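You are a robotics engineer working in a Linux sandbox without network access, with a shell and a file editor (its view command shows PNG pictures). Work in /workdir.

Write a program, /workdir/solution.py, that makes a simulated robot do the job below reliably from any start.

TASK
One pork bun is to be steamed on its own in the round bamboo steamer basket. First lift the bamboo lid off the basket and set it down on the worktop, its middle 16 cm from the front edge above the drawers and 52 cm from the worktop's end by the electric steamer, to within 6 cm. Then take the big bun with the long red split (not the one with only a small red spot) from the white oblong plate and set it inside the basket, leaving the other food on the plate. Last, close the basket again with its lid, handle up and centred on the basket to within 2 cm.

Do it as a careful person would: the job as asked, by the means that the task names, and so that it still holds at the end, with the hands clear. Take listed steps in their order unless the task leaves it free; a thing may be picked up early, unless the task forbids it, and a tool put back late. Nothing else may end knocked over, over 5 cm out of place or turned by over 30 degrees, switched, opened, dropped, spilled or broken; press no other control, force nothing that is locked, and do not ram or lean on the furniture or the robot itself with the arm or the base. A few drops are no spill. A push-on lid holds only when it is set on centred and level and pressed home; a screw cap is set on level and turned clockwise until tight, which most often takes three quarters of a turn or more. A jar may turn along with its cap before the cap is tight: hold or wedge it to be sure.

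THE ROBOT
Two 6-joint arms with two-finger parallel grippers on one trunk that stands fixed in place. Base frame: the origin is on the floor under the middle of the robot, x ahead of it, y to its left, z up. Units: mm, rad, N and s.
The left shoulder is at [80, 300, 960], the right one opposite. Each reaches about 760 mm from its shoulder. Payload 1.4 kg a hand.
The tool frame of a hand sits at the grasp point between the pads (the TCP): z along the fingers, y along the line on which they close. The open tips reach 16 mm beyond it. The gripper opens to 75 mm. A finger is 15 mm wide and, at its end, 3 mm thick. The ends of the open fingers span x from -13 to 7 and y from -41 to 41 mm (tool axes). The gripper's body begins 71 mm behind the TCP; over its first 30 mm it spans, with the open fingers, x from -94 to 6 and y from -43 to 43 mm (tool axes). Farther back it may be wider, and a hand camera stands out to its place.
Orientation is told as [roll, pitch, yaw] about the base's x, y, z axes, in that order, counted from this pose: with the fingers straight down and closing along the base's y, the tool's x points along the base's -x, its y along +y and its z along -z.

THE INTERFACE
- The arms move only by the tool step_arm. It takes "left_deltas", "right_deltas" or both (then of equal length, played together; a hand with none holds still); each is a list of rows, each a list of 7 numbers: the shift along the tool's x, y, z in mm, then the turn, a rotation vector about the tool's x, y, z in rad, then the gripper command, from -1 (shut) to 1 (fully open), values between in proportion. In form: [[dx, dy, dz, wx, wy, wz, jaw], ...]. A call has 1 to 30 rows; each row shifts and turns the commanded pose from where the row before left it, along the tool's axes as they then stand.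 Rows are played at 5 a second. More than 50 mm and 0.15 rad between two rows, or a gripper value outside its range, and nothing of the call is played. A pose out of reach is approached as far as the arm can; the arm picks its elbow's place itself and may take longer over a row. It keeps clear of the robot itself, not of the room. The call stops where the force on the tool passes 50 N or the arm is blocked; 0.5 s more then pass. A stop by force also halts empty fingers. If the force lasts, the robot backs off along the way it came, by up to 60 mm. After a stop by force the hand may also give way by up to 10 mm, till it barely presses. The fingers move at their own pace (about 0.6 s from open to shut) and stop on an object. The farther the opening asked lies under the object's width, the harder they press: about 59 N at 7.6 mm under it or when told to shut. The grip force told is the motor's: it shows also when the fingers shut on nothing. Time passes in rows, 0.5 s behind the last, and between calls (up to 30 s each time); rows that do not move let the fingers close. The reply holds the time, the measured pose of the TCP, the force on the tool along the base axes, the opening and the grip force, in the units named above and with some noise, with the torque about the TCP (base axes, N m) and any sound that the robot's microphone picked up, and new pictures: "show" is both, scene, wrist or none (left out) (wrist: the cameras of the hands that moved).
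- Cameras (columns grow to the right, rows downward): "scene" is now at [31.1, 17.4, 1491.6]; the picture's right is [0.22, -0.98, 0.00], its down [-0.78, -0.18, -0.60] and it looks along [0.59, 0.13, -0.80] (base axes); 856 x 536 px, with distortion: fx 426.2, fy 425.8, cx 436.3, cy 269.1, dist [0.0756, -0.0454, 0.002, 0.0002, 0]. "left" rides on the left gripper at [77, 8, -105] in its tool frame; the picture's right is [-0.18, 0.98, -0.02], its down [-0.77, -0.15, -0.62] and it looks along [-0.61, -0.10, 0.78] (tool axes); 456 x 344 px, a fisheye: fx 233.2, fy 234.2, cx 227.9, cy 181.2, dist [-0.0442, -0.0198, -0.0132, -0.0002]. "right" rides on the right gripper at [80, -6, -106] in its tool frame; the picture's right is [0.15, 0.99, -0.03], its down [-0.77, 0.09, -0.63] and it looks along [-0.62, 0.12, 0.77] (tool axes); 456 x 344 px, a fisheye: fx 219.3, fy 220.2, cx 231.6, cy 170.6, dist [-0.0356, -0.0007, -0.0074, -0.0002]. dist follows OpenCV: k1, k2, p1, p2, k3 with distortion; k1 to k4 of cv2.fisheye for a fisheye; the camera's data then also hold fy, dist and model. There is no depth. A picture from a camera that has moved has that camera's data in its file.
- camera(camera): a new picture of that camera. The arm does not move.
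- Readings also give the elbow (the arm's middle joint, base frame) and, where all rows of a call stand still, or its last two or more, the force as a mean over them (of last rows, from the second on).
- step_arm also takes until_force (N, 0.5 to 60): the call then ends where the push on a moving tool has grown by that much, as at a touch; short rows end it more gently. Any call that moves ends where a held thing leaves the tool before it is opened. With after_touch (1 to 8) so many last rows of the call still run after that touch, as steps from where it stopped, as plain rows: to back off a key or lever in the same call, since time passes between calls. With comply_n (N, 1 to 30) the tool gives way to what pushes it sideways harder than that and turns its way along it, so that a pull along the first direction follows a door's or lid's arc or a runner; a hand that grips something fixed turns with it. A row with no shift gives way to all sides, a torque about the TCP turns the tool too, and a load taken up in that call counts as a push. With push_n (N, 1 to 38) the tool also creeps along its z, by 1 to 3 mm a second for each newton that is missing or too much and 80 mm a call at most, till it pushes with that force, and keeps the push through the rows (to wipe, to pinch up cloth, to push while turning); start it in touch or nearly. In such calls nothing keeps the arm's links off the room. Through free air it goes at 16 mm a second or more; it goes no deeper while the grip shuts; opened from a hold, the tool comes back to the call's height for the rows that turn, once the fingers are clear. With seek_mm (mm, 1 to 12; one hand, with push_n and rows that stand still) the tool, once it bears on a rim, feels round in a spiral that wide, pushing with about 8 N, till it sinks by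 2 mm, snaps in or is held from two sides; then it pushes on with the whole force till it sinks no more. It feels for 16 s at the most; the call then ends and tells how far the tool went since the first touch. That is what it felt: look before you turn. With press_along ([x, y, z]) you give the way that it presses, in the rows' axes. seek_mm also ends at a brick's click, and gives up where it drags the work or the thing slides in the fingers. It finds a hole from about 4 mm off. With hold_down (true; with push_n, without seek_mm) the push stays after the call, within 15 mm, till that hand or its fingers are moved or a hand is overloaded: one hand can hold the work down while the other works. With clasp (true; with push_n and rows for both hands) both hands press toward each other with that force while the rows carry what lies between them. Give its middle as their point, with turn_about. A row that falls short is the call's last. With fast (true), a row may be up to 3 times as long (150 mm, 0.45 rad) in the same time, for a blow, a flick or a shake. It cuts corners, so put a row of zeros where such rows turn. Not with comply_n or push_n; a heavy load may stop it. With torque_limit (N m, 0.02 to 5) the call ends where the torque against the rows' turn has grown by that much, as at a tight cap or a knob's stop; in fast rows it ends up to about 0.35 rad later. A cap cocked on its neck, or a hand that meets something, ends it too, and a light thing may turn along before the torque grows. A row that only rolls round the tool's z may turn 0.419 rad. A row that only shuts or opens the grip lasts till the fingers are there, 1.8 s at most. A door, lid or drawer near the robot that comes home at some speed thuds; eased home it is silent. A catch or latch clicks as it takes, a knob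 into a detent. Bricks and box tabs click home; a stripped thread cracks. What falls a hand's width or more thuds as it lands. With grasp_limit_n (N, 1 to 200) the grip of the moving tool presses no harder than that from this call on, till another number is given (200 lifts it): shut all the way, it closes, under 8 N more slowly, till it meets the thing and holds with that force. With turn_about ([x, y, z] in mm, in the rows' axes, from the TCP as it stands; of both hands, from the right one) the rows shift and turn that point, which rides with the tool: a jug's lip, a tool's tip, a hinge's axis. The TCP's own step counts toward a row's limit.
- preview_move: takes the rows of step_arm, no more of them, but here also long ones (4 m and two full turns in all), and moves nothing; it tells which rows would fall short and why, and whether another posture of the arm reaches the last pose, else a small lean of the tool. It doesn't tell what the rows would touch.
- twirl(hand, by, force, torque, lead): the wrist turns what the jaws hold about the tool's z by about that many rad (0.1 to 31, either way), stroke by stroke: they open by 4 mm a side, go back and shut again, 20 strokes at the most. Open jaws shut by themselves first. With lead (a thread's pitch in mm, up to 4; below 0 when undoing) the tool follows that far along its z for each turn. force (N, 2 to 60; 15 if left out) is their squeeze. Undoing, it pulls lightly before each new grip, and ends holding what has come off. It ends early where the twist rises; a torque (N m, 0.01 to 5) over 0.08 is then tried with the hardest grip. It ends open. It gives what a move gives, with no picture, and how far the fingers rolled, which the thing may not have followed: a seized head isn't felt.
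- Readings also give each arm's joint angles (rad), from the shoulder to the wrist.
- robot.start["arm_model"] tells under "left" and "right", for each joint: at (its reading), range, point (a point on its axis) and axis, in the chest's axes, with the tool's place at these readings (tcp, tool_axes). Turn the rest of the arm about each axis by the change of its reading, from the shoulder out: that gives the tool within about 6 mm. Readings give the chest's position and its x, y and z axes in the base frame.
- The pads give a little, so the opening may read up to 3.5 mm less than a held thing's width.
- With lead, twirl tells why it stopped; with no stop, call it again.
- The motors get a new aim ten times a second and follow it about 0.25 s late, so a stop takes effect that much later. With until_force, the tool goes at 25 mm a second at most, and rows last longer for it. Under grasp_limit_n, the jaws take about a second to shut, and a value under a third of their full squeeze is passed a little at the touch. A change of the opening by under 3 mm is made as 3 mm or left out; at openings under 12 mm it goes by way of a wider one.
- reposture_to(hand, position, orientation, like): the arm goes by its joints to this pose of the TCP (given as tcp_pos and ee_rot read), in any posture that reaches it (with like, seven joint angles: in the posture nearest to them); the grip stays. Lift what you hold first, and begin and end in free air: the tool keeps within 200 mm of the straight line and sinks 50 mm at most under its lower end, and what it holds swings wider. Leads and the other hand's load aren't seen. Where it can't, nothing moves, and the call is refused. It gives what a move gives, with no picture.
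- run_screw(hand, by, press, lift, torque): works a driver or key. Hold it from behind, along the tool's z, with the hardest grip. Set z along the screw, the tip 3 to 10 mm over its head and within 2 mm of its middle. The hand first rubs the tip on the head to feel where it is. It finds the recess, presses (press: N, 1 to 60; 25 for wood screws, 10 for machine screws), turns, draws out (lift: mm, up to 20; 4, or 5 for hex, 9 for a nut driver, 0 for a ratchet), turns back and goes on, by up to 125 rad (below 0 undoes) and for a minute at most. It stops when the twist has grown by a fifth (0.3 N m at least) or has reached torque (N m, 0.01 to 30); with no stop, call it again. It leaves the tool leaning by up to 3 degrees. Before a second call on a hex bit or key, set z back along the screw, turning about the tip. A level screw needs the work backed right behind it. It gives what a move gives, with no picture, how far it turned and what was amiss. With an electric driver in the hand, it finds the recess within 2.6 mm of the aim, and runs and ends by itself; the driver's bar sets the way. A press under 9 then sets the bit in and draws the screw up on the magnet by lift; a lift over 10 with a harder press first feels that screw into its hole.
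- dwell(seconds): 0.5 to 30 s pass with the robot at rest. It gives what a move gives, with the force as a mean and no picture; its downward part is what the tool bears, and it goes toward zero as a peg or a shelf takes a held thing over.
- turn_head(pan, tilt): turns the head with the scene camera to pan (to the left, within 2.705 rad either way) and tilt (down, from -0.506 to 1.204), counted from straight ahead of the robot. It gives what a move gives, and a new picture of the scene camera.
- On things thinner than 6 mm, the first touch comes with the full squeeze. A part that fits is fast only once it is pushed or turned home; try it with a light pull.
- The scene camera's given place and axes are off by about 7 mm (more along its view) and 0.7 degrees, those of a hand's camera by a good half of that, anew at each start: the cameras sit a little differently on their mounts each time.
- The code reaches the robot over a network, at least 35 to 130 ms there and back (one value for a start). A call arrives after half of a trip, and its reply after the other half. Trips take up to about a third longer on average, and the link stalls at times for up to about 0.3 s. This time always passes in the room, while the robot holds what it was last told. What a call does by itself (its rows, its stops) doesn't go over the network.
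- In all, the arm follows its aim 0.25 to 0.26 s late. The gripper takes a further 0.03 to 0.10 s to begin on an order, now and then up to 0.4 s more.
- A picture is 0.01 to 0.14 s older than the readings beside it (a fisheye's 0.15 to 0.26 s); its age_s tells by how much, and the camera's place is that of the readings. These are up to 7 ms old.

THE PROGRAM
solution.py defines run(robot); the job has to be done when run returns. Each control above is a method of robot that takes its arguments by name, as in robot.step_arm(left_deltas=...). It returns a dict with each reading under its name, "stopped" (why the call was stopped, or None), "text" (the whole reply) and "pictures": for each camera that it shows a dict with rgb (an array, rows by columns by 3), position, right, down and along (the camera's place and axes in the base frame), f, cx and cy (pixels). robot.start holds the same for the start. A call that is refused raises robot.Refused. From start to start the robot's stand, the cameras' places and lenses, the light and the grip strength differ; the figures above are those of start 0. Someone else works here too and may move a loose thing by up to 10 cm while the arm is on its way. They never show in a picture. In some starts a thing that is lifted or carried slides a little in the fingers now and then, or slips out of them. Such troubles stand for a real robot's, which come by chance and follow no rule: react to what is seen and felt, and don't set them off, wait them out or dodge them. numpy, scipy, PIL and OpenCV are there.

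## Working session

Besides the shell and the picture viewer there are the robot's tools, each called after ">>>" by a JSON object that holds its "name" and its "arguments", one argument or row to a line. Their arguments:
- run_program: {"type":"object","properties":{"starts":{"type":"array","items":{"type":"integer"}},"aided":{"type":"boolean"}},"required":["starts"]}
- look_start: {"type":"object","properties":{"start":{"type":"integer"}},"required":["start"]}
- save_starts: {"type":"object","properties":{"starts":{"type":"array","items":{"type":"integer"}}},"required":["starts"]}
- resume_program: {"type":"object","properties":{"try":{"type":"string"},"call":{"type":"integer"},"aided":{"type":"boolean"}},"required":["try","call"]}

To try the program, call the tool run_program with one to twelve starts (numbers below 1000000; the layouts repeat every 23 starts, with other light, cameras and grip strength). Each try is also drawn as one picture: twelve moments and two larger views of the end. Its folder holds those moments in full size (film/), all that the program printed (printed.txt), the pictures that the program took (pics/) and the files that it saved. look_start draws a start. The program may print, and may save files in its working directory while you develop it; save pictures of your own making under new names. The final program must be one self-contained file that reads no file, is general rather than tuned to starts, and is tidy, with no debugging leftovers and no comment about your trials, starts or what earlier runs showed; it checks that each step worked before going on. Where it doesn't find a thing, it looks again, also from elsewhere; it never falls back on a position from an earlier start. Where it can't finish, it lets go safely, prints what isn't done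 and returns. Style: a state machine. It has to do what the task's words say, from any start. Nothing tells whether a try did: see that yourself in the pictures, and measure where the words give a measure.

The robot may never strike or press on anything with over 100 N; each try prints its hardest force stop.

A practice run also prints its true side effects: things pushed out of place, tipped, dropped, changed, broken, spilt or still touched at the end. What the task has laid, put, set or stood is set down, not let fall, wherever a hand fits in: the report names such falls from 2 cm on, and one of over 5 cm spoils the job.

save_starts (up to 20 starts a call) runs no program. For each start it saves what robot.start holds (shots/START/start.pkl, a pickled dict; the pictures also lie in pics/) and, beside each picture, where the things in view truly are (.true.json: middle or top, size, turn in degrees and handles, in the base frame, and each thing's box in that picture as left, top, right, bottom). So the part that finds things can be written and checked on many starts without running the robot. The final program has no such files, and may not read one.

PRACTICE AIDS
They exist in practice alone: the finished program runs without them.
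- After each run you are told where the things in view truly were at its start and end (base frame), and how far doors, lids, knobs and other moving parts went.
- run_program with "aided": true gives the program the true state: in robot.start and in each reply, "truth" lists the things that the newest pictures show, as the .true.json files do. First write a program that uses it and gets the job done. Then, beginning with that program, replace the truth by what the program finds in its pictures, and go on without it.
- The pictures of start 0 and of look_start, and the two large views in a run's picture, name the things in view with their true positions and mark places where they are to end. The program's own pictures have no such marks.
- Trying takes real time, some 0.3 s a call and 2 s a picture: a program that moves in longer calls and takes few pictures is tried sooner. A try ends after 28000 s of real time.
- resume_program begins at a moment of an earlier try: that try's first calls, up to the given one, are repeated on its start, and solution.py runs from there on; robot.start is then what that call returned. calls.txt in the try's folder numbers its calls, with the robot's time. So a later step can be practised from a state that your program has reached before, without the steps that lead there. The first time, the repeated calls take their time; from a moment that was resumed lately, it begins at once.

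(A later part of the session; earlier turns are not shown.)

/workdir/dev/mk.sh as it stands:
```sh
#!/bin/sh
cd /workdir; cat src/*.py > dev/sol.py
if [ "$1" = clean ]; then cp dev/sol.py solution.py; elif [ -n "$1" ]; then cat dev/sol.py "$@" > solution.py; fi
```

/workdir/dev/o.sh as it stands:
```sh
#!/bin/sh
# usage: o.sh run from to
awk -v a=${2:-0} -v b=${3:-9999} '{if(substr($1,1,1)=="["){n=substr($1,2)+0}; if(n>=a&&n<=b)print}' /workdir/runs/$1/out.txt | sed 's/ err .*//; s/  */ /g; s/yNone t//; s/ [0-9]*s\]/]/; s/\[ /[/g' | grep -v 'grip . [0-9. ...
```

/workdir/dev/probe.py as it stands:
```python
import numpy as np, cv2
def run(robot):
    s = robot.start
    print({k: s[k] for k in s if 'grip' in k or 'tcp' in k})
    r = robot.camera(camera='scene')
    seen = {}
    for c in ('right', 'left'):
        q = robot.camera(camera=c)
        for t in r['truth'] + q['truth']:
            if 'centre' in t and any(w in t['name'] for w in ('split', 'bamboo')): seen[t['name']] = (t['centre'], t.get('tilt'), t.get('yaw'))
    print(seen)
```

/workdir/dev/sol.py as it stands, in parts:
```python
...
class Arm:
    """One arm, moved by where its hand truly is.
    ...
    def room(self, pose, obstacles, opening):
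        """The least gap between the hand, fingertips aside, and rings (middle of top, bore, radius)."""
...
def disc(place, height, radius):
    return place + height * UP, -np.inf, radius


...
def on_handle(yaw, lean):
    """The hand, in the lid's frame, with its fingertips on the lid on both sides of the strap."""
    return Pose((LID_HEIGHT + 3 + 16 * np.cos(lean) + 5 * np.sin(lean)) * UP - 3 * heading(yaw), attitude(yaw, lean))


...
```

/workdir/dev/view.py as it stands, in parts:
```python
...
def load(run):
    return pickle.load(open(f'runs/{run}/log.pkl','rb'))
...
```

View /workdir/tmp/sheet0.png

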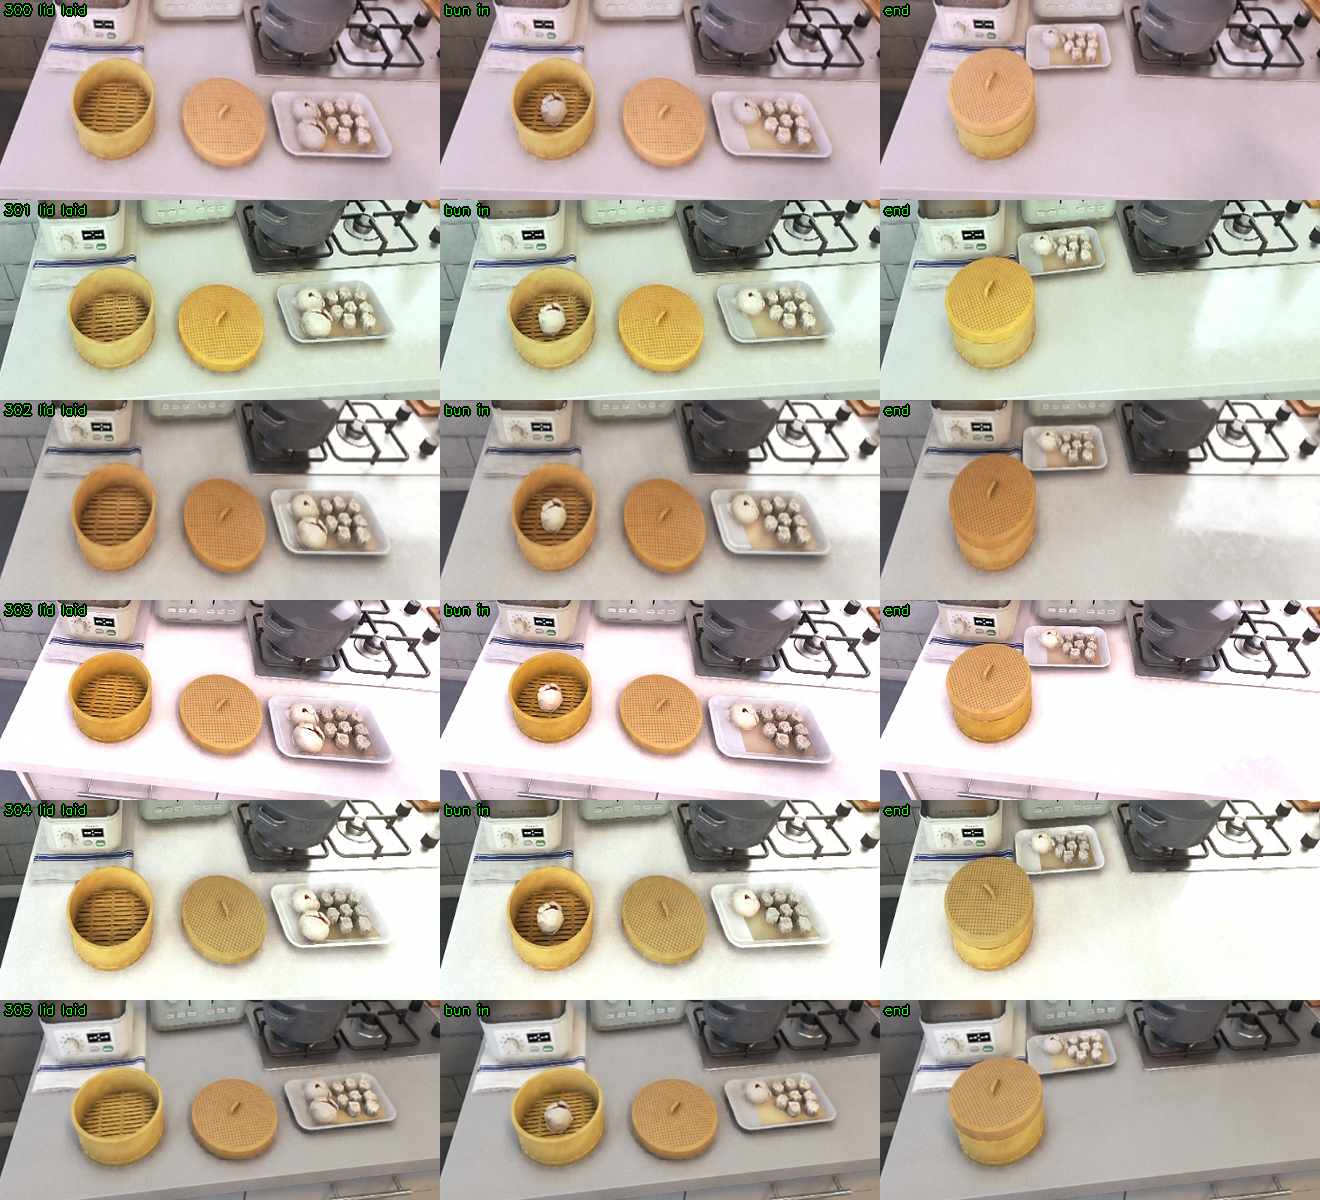

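View /workdir/tmp/sheet1.png

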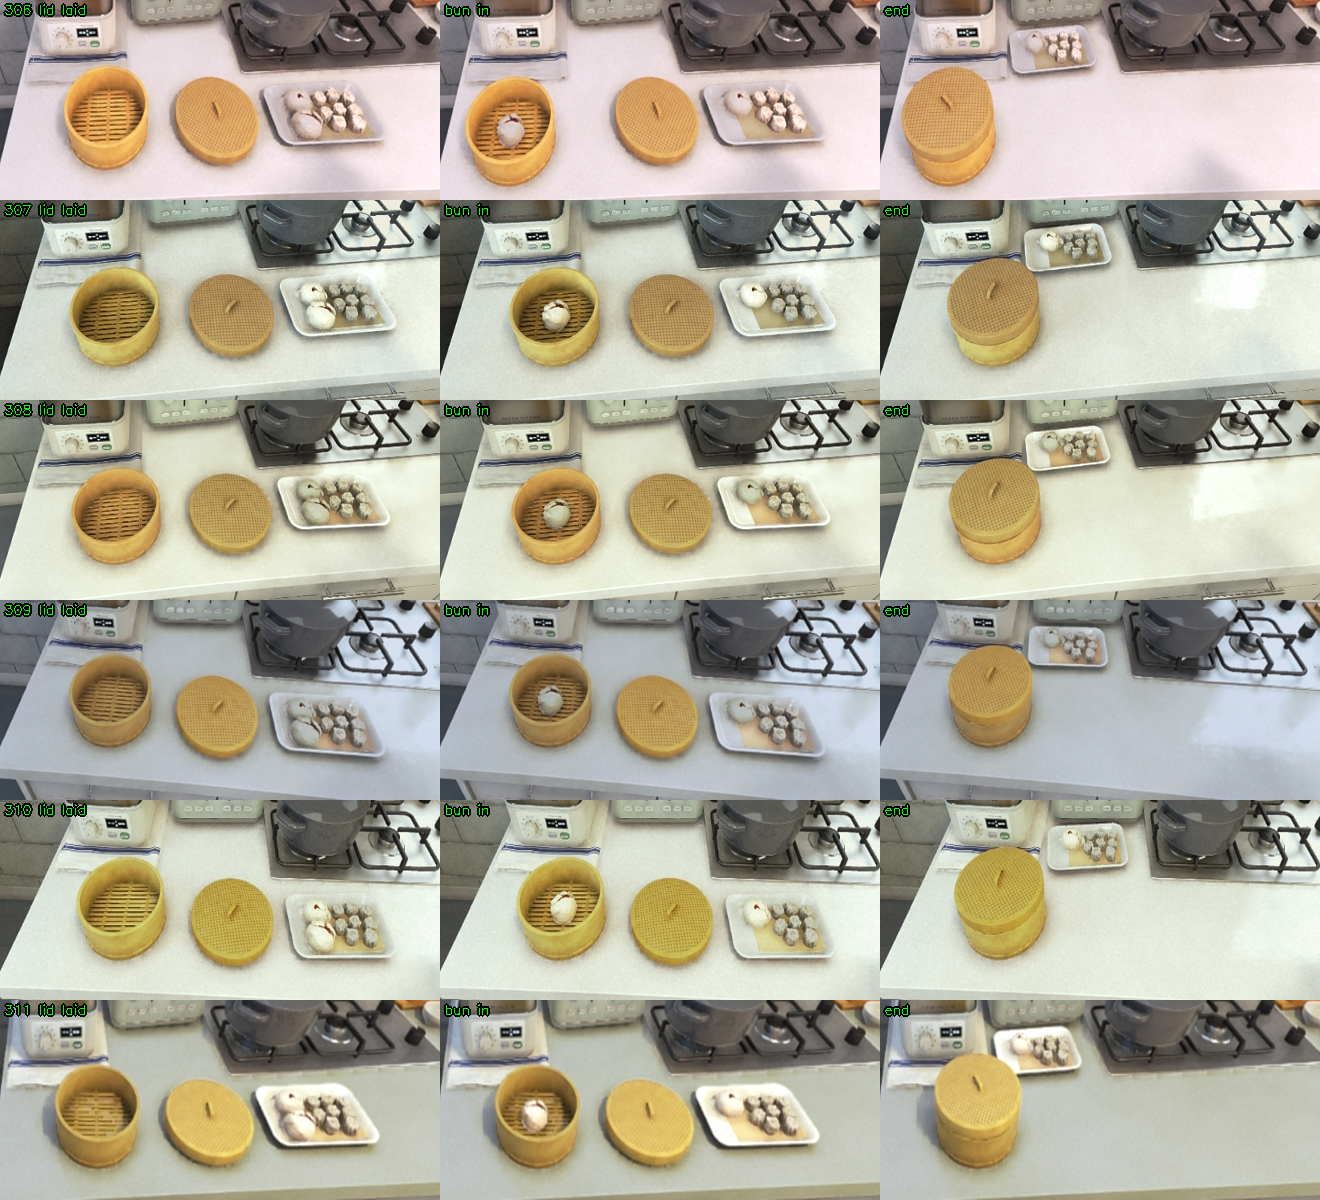

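```bash
cd /workdir && sed -n 141,168p runs/049_start305/calls.txt | tr '\n' ';'; echo; grep -n reposture runs/049_start310/calls.txt | tr '\n' ';'; echo; sed -n 140,172p runs/049_start310/calls.txt | tr '\n' ';'; echo; sed -n 108,141p runs/049_start305/calls.txt | tr '\n' ';'; cp dev/probe.py solution.py
```

```text
141 238.4 s camera;142 244.9 s step_arm;143 245.9 s step_arm;144 246.0 s camera;145 248.2 s step_arm;146 250.4 s step_arm;147 251.4 s step_arm;148 251.5 s camera;149 253.3 s step_arm;150 254.3 s step_arm;151 254.4 s camera;152 256.6 s step_arm;153 257.4 s step_arm;154 258.2 s step_arm;155 259.2 s step_arm;156 260.0 s step_arm;157 260.8 s step_arm;158 263.0 s step_arm;159 264.3 s step_arm;160 266.2 s step_arm;161 269.6 s step_arm;162 274.7 s step_arm;163 280.7 s step_arm;164 281.8 s step_arm;165 281.9 s camera;166 283.5 s step_arm;167 284.3 s step_arm;168 285.2 s step_arm;
3:3 5.8 s reposture_to;6:6 11.6 s reposture_to;41:41 75.2 s reposture_to;75:75 127.7 s reposture_to;107:107 182.1 s reposture_to;146:146 237.2 s reposture_to;171:171 274.2 s reposture_to;236:236 352.5 s reposture_to;239:239 360.4 s reposture_to;287:287 431.3 s reposture_to;290:290 439.7 s reposture_to;329:329 506.0 s reposture_to;
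140 226.6 s step_arm;141 227.3 s step_arm;142 228.7 s step_arm;143 230.8 s step_arm;144 232.0 s step_arm;145 236.4 s step_arm;146 237.2 s reposture_to;147 237.2 s camera;148 243.8 s step_arm;149 244.8 s step_arm;150 244.8 s camera;151 247.6 s step_arm;152 249.7 s step_arm;153 250.7 s step_arm;154 250.7 s camera;155 252.4 s step_arm;156 253.3 s step_arm;157 253.4 s camera;158 255.3 s step_arm;159 256.2 s step_arm;160 256.9 s step_arm;161 257.7 s step_arm;162 258.4 s step_arm;163 259.2 s step_arm;164 259.9 s step_arm;165 262.3 s step_arm;166 263.4 s step_arm;167 265.6 s step_arm;168 266.9 s step_arm;169 268.3 s step_arm;170 273.5 s step_arm;171 274.2 s reposture_to;172 274.2 s camera;
108 186.3 s step_arm;109 187.1 s step_arm;110 188.6 s step_arm;111 191.0 s step_arm;112 192.4 s step_arm;113 198.5 s step_arm;114 199.3 s reposture_to;115 199.4 s camera;116 206.2 s step_arm;117 207.2 s step_arm;118 207.3 s camera;119 209.4 s step_arm;120 211.6 s step_arm;121 212.6 s step_arm;122 212.8 s camera;123 214.4 s step_arm;124 215.4 s step_arm;125 215.5 s camera;126 217.5 s step_arm;127 218.3 s step_arm;128 219.2 s step_arm;129 220.0 s step_arm;130 220.8 s step_arm;131 221.6 s step_arm;132 222.5 s step_arm;133 224.7 s step_arm;134 225.9 s step_arm;135 226.9 s step_arm;136 229.5 s step_arm;137 230.9 s step_arm;138 232.4 s step_arm;139 237.4 s step_arm;140 238.2 s reposture_to;141 238.4 s camera;
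```

>>> {"name": "resume_program", "arguments": {
  "try": "runs/049_start305",
  "call": 135,
  "aided": true
}}

```text
start 305: the program ran to its end; ended at 227 s after 3 calls; force stops 0; side effects: dumpling plate was pushed out of place; bamboo steamer lid is still touched; picture: runs/050_start305/film.png
truly, at the start (base frame, mm): bamboo basket lid middle [589.0, 172.0, 996.0], turned -84.0 degrees; front worktop strip top [627.0, -407.0, 907.0], turned -84.0 degrees; split pork bun middle [782.0, 49.0, 929.0]; bamboo steamer top [589.0, 172.0, 923.0], turned -84.0 degrees; bamboo steamer middle [589.0, 172.0, 942.0], turned -84.0 degrees; top middle unit pan drawer middle [736.0, -397.0, 776.0], slid to 0.0 (shut 0.0, open 475.0); top left unit drawer middle [679.0, 151.0, 777.0], slid to 0.0 (shut 0.0, open 475.0)
truly, at the end (base frame, mm): bamboo basket lid middle [597.0, -91.0, 945.0], turned -33.0 degrees; front worktop strip top [627.0, -407.0, 907.0], turned -84.0 degrees; split pork bun middle [587.0, 176.0, 939.0]; bamboo steamer middle [587.0, 171.0, 942.0], turned -83.0 degrees; round pork bun middle [662.0, -303.0, 928.0]; oblong dumpling plate middle [639.0, -350.0, 917.0], turned -83.0 degrees; shumai dumpling middle [632.0, -357.0, 924.0]; shumai dumpling middle [671.0, -358.0, 922.0]; baking paper middle [639.0, -374.0, 913.0], its own corners [[577.0, -303.0, 916.0], [597.0, -457.0, 918.0], [701.0, -444.0, 916.0], [682.0, -290.0, 913.0]], 100% lying open; shumai dumpling middle [610.0, -379.0, 924.0]; shumai dumpling middle [642.0, -389.0, 925.0]; shumai dumpling middle [682.0, -391.0, 923.0]; top left unit drawer middle [679.0, 151.0, 777.0], slid to 0.0 (shut 0.0, open 475.0); shumai dumpling middle [613.0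, -420.0, 924.0]; right stop button middle [928.0, -46.0, 959.0], slid to -0.0 (shut 0.0, open 2.0); right browning dial middle [930.0, -100.0, 1015.0], turned to 48.0 degrees (shut 0.0, open 240.0)
truly, parts that move: top middle unit pan drawer slides from 0 (shut) to 475 (open) mm: 0 at the start, 0 to 0 on the way, 0 at the end; top left unit drawer slides from 0 (shut) to 475 (open) mm: 0 at the start, 0 to 0 on the way, 0 at the end; start button slides from 0 (shut) to 2 (open) mm: -0 at the start, -0 to -0 on the way, -0 at the end; keep-warm button slides from 0 (shut) to 2 (open) mm: -0 at the start, -0 to -0 on the way, -0 at the end; steamer timer knob turns from 0 (shut) to 270 (open) degrees: 0 at the start, 0 to 0 on the way, 0 at the end; left browning dial turns from 0 (shut) to 240 (open) degrees: 48 at the start, 48 to 48 on the way, 48 at the end; left reheat button slides from 0 (shut) to 2 (open) mm: -0 at the start, -0 to -0 on the way, -0 at the end; left frozen button slides from 0 (shut) to 2 (open) mm: -0 at the start, -0 to -0 on the way, -0 at the end
{'left_tcp_pos': [602.1, -85.6, 966.4], 'left_grip_width': 7.4, 'left_gripper_force': 43.2, 'right_tcp_pos': [288.5, -546.0, 1084.7], 'right_grip_width': 74.9, 'right_gripper_force': 0.1}
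{'bamboo basket lid': ([597.0, -91.0, 945.0], 1, -33.0), 'split pork bun': ([587.0, 176.0, 939.0], None, None), 'bamboo steamer': ([587.0, 171.0, 942.0], 0, -83.0)}
```

>>> {"name": "resume_program", "arguments": {
  "try": "runs/049_start310",
  "call": 166,
  "aided": true
}}

```text
start 310: the program ran to its end; ended at 264 s after 3 calls; force stops 0; side effects: dumpling plate was pushed out of place; bamboo steamer lid is still touched; picture: runs/051_start310/film.png
truly, at the start (base frame, mm): bamboo basket lid middle [558.0, 210.0, 998.0], turned -92.0 degrees; front worktop strip top [513.0, -369.0, 909.0], turned -92.0 degrees; split pork bun middle [730.0, 61.0, 931.0]; bamboo steamer top [558.0, 210.0, 925.0], turned -92.0 degrees; bamboo steamer middle [558.0, 210.0, 945.0], turned -92.0 degrees; top middle unit pan drawer middle [623.0, -374.0, 778.0], slid to 0.0 (shut 0.0, open 475.0); top left unit drawer middle [644.0, 176.0, 779.0], slid to 0.0 (shut 0.0, open 475.0); second left unit drawer middle [644.0, 176.0, 637.0], slid to 0.0 (shut 0.0, open 475.0); steamer timer knob middle [743.0, 328.0, 982.0], turned to 0.0 degrees (shut 0.0, open 270.0)
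truly, at the end (base frame, mm): bamboo basket lid middle [546.0, -53.0, 955.0], turned -33.0 degrees; front worktop strip top [513.0, -369.0, 909.0], turned -92.0 degrees; bamboo steamer middle [558.0, 210.0, 945.0], turned -90.0 degrees; round pork bun middle [558.0, -264.0, 930.0]; oblong dumpling plate middle [532.0, -310.0, 920.0], turned -89.0 degrees; shumai dumpling middle [524.0, -315.0, 926.0]; shumai dumpling middle [563.0, -320.0, 925.0]; baking paper middle [529.0, -333.0, 915.0], its own corners [[476.0, -255.0, 916.0], [477.0, -411.0, 918.0], [583.0, -410.0, 916.0], [582.0, -254.0, 915.0]], 100% lying open; shumai dumpling middle [500.0, -335.0, 926.0]; shumai dumpling middle [499.0, -376.0, 926.0]; shumai dumpling middle [530.0, -349.0, 927.0]; shumai dumpling middle [570.0, -354.0, 926.0]; shumai dumpling middle [527.0, -385.0, 925.0]; right stop button middle [862.0, -54.0, 961.0], slid to -0.0 (shut 0.0, open 2.0); right browning dial middle [857.0, -108.0, 1017.0], turned to 48.0 degrees (shut 0.0, open 240.0); right frozen button middle [863.0, -86.0, 961.0], slid to -0.0 (shut 0.0, open 2.0)
truly, parts that move: top middle unit pan drawer slides from 0 (shut) to 475 (open) mm: 0 at the start, 0 to 0 on the way, 0 at the end; top left unit drawer slides from 0 (shut) to 475 (open) mm: 0 at the start, 0 to 0 on the way, 0 at the end; second left unit drawer slides from 0 (shut) to 475 (open) mm: 0 at the start, 0 to 0 on the way, 0 at the end; steamer timer knob turns from 0 (shut) to 270 (open) degrees: 0 at the start, 0 to 0 on the way, 0 at the end; keep-warm button slides from 0 (shut) to 2 (open) mm: -0 at the start, -0 to -0 on the way, -0 at the end; start button slides from 0 (shut) to 2 (open) mm: -0 at the start, -0 to -0 on the way, -0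 at the end; left browning dial turns from 0 (shut) to 240 (open) degrees: 48 at the start, 48 to 48 on the way, 48 at the end; left reheat button slides from 0 (shut) to 2 (open) mm: -0 at the start, -0 to -0 on the way, -0 at the end
{'left_tcp_pos': [547.6, -52.1, 987.3], 'left_grip_width': 7.2, 'left_gripper_force': 42.6, 'right_tcp_pos': [293.0, -535.2, 1081.0], 'right_grip_width': 75.2, 'right_gripper_force': 0.1}
{'bamboo basket lid': ([546.0, -53.0, 955.0], 0, -33.0), 'split pork bun': ([560.0, 211.0, 941.0], None, None), 'bamboo steamer': ([558.0, 210.0, 945.0], 0, -90.0)}
```

>>> {"name": "resume_program", "arguments": {
  "try": "runs/049_start311",
  "call": 58,
  "aided": true
}}

```text
start 311: the program ran to its end; ended at 105 s after 3 calls; force stops 0; side effects: dumpling plate was pushed out of place; the hand isn't clear of bamboo steamer lid; picture: runs/052_start311/film.png
truly, at the start (base frame, mm): bamboo basket lid middle [628.0, -37.0, 992.0], turned -87.0 degrees; front worktop strip top [633.0, -617.0, 903.0], turned -87.0 degrees; split pork bun middle [813.0, -171.0, 926.0]; bamboo steamer middle [628.0, -37.0, 939.0], turned -87.0 degrees; top left unit drawer middle [717.0, -64.0, 773.0], slid to 0.0 (shut 0.0, open 475.0); shumai dumpling middle [819.0, -285.0, 921.0]; shumai dumpling middle [817.0, -244.0, 921.0]
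truly, at the end (base frame, mm): bamboo basket lid middle [629.0, -37.0, 992.0], turned -92.0 degrees; front worktop strip top [633.0, -617.0, 903.0], turned -87.0 degrees; split pork bun middle [608.0, -513.0, 926.0]; bamboo steamer middle [628.0, -37.0, 939.0], turned -89.0 degrees; start button middle [813.0, 9.0, 958.0], slid to -0.0 (shut 0.0, open 2.0); keep-warm button middle [812.0, 44.0, 958.0], slid to -0.0 (shut 0.0, open 2.0); steamer timer knob middle [802.0, 96.0, 976.0], turned to 0.0 degrees (shut 0.0, open 270.0); top left unit drawer middle [717.0, -64.0, 773.0], slid to 0.0 (shut 0.0, open 475.0); left browning dial middle [938.0, -165.0, 1011.0], turned to 48.0 degrees (shut 0.0, open 240.0); left reheat button middle [942.0, -154.0, 955.0], slid to -0.0 (shut 0.0, open 2.0); steaming tray middle [962.0, 66.0, 1031.0], turned -88.0 degrees; stainless steel steamer lid middle [962.0, 66.0, 1106.0], turned -88.0 degrees; food steamer middle [962.0, 66.0, 966.0], turned -88.0 degrees; left frozen button middle [945.0, -186.0, 955.0], slid to -0.0 (shut 0.0, open 2.0); blue-striped tea towel middle [990.0, 73.0, 905.0], its own corners [[742.0, 204.0, 904.0], [744.0, 198.0, 906.0], [1224.0, 224.0, 905.0], [1223.0, 226.0, 904.0]], 51% lying open; second left unit drawer middle [717.0, -64.0, 632.0], slid to 0.0 (shut 0.0, open 475.0)
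truly, parts that move: top left unit drawer slides from 0 (shut) to 475 (open) mm: 0 at the start, 0 to 0 on the way, 0 at the end; start button slides from 0 (shut) to 2 (open) mm: -0 at the start, -0 to -0 on the way, -0 at the end; keep-warm button slides from 0 (shut) to 2 (open) mm: -0 at the start, -0 to -0 on the way, -0 at the end; steamer timer knob turns from 0 (shut) to 270 (open) degrees: 0 at the start, 0 to 0 on the way, 0 at the end; right browning dial turns from 0 (shut) to 240 (open) degrees: 48 at the start, 48 to 48 on the way, 48 at the end; right stop button slides from 0 (shut) to 2 (open) mm: -0 at the start, -0 to -0 on the way, -0 at the end; top middle unit pan drawer slides from 0 (shut) to 475 (open) mm: 0 at the start, 0 to 0 on the way, 0 at the end; left browning dial turns from 0 (shut) to 240 (open) degrees: 48 at the start, 48 to 48 on the way, 48 at the end
{'left_tcp_pos': [288.6, 530.1, 1080.8], 'left_grip_width': 74.9, 'left_gripper_force': 0.2, 'right_tcp_pos': [620.2, -27.6, 1045.2], 'right_grip_width': 0.0, 'right_gripper_force': 18.7}
{'bamboo basket lid': ([629.0, -37.0, 992.0], 0, -92.0), 'split pork bun': ([608.0, -513.0, 926.0], None, None), 'bamboo steamer': ([628.0, -37.0, 939.0], 0, -89.0)}
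```

```bash
cd /workdir && cp tmp/solution_v2.py solution.py; ls runs/050*/pics runs/052*/pics | tr '\n' ' '; ls runs/049_start311/pics/*right.png | xargs -n1 basename | head -12 | tr '\n' ' '; python3 - <<'E'
import cv2, glob, numpy as np
fs = [sorted(glob.glob('runs/050*/pics/*left.png'))[-1], sorted(glob.glob('runs/051*/pics/*left.png'))[-1], sorted(glob.glob('runs/052*/pics/*right.png'))[-1]]
ims = [cv2.imread(f)[::-1, ::-1] for f in fs]
top = np.hstack(ims)
bot = np.hstack([cv2.resize(im[110:196, 171:285], (456, 344), interpolation=cv2.INTER_CUBIC) for im in ims])
cv2.imwrite('tmp/a.png', np.vstack([top, bot]))
E
```

```text
runs/050_start305/pics: 164_scene.json 164_scene.png 165_right.json 165_right.png 166_left.json 166_left.png  runs/052_start311/pics: 075_scene.json 075_scene.png 076_right.json 076_right.png 077_left.json 077_left.png 000_right.png 014_right.png 019_right.png 022_right.png 056_right.png 061_right.png 064_right.png 084_right.png 089_right.png 092_right.png 128_right.png 131_right.png xargs: basename: terminated by signal 13
```

View /workdir/tmp/a.png

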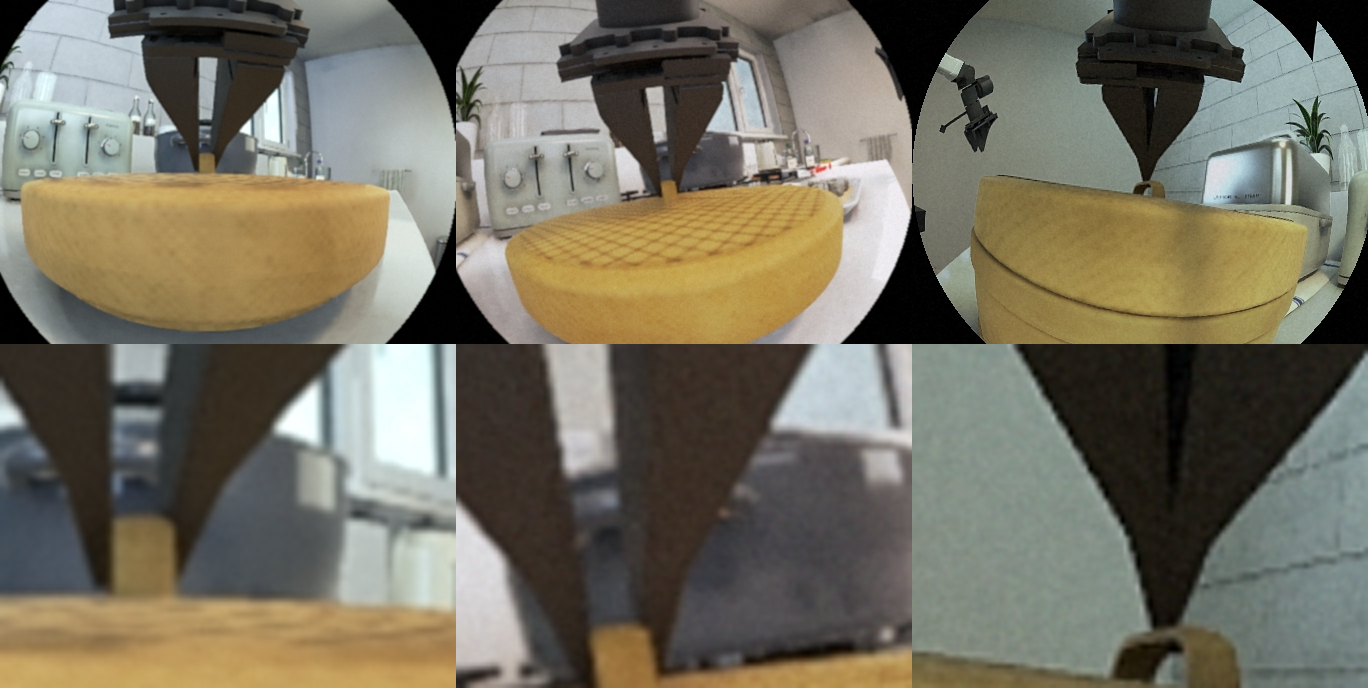

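>>> {"name": "save_starts", "arguments": {
  "starts": [311]
}}

```text
shots/311: start.pkl, pics/000_scene.true.json, pics/000_right.true.json, pics/000_left.true.json
```

```bash
cd /workdir && grep -h "plan_lid_move" runs/048*/out.txt | awk '{print $NF}' | sort | uniq -c | tr '\n' ';'; echo; dev/o.sh 048_start219 40 70 | cut -c1-150; OMP_NUM_THREADS=1 python3 - <<'E'
import sys, pickle, types, glob, json, numpy as np
sys.path.insert(0, 'dev'); import sol as S
np.set_printoptions(precision=1, suppress=True, linewidth=200)
def arm(st, side): return S.Arm(types.SimpleNamespace(start=st), side)
lidobs = [S.disc(np.zeros(3), 33, 100)]
leans = np.arange(54, 76, 2)
print(leans)
R = []
for f in sorted(glob.glob('shots/*/start.pkl')):
    st = pickle.load(open(f, 'rb'))
    for side in 'left', 'right':
        a = arm(st, side)
        r = np.array([a.room(S.on_handle(0, l * S.DEG), lidobs, 50) for l in leans]); R.append(r)
        if '311' in f: print(side, a.cube, r)
R = np.array(R); print(len(R)); print(R.min(0)); print(np.median(R, 0)); print(R.max(0))
for f in 'runs/052_start311/pics/076_right.json', 'runs/049_start311/pics/064_right.json', 'runs/049_start311/pics/092_right.json':
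    d = json.load(open(f)); print({k: d[k] for k in ('position', 'along', 'down')})
E
```

```text
     21 l50;      3 l52;     11 l54;      3 l56;      6 l58;      4 l60;     11 l62;      8 l64;      8 l66;
[43] basket [169.7 -250. 0. ] lid [169.3 -249.5 63.5] [0.6 -0.3] strap -86 plate [159. -771.] -1.3 bun [132.1 -724.7 6. ]
[43] TAKE_LID
[43] plan_lid_move left m -40 take m14 y-59 l66 leave m-40 y-47 l66
[43] plan_lid_move right m 16 take m18 y64 l65 leave m16 y-1 l64
[46] sight r CLOSED_BASKET True 0.99 0.80 chi 0.6 d [-1.9 2.6 -0.7]
[46] plan_lid_move right m 16 take m17 y64 l65 leave m16 y-1 l64
[50] sight r CLOSED_BASKET True 0.91 0.57 chi 0.3 d [-0.4 0.6 0.2]
[53] sight r CLOSED_BASKET True 0.93 0.57 chi 0.7 d [1.9 -2.5 -0.4]
[62] touch r None [-0.3 0.3 0.7]
[64] grip r 0 7.3 42.8
[65] LAY_LID
[54 56 58 60 62 64 66 68 70 72 74]
left [  85.6    6.6 -117.3] [22.3 21.5 20.8 20.  19.2 18.4 17.6 16.7 15.9 15.  14.2]
right [  94.8   -3.7 -117.8] [22.3 21.5 20.8 20.  19.2 18.4 17.6 16.7 15.9 15.  14.2]
136
[22.3 21.5 20.8 20.  19.2 18.4 17.6 16.7 15.9 15.  14.2]
[22.3 21.5 20.8 20.  19.2 18.4 17.6 16.7 15.9 15.  14.2]
[22.3 21.5 20.8 20.  19.2 18.4 17.6 16.7 15.9 15.  14.2]
{'position': [557.2, -146.5, 1007.3], 'along': [0.4341, 0.8728, 0.2229], 'down': [-0.1995, -0.1482, 0.9686]}
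{'position': [536.3, -184.6, 1038.7], 'along': [0.4605, 0.8674, 0.188], 'down': [-0.1663, -0.1238, 0.9783]}
{'position': [541.8, -185.0, 1036.8], 'along': [0.4465, 0.8739, 0.1921], 'down': [-0.1687, -0.1286, 0.9772]}
```

```bash
cd /workdir && dev/mk.sh clean && cmp solution.py tmp/solution_v2.py && echo same
```

```text
same
```

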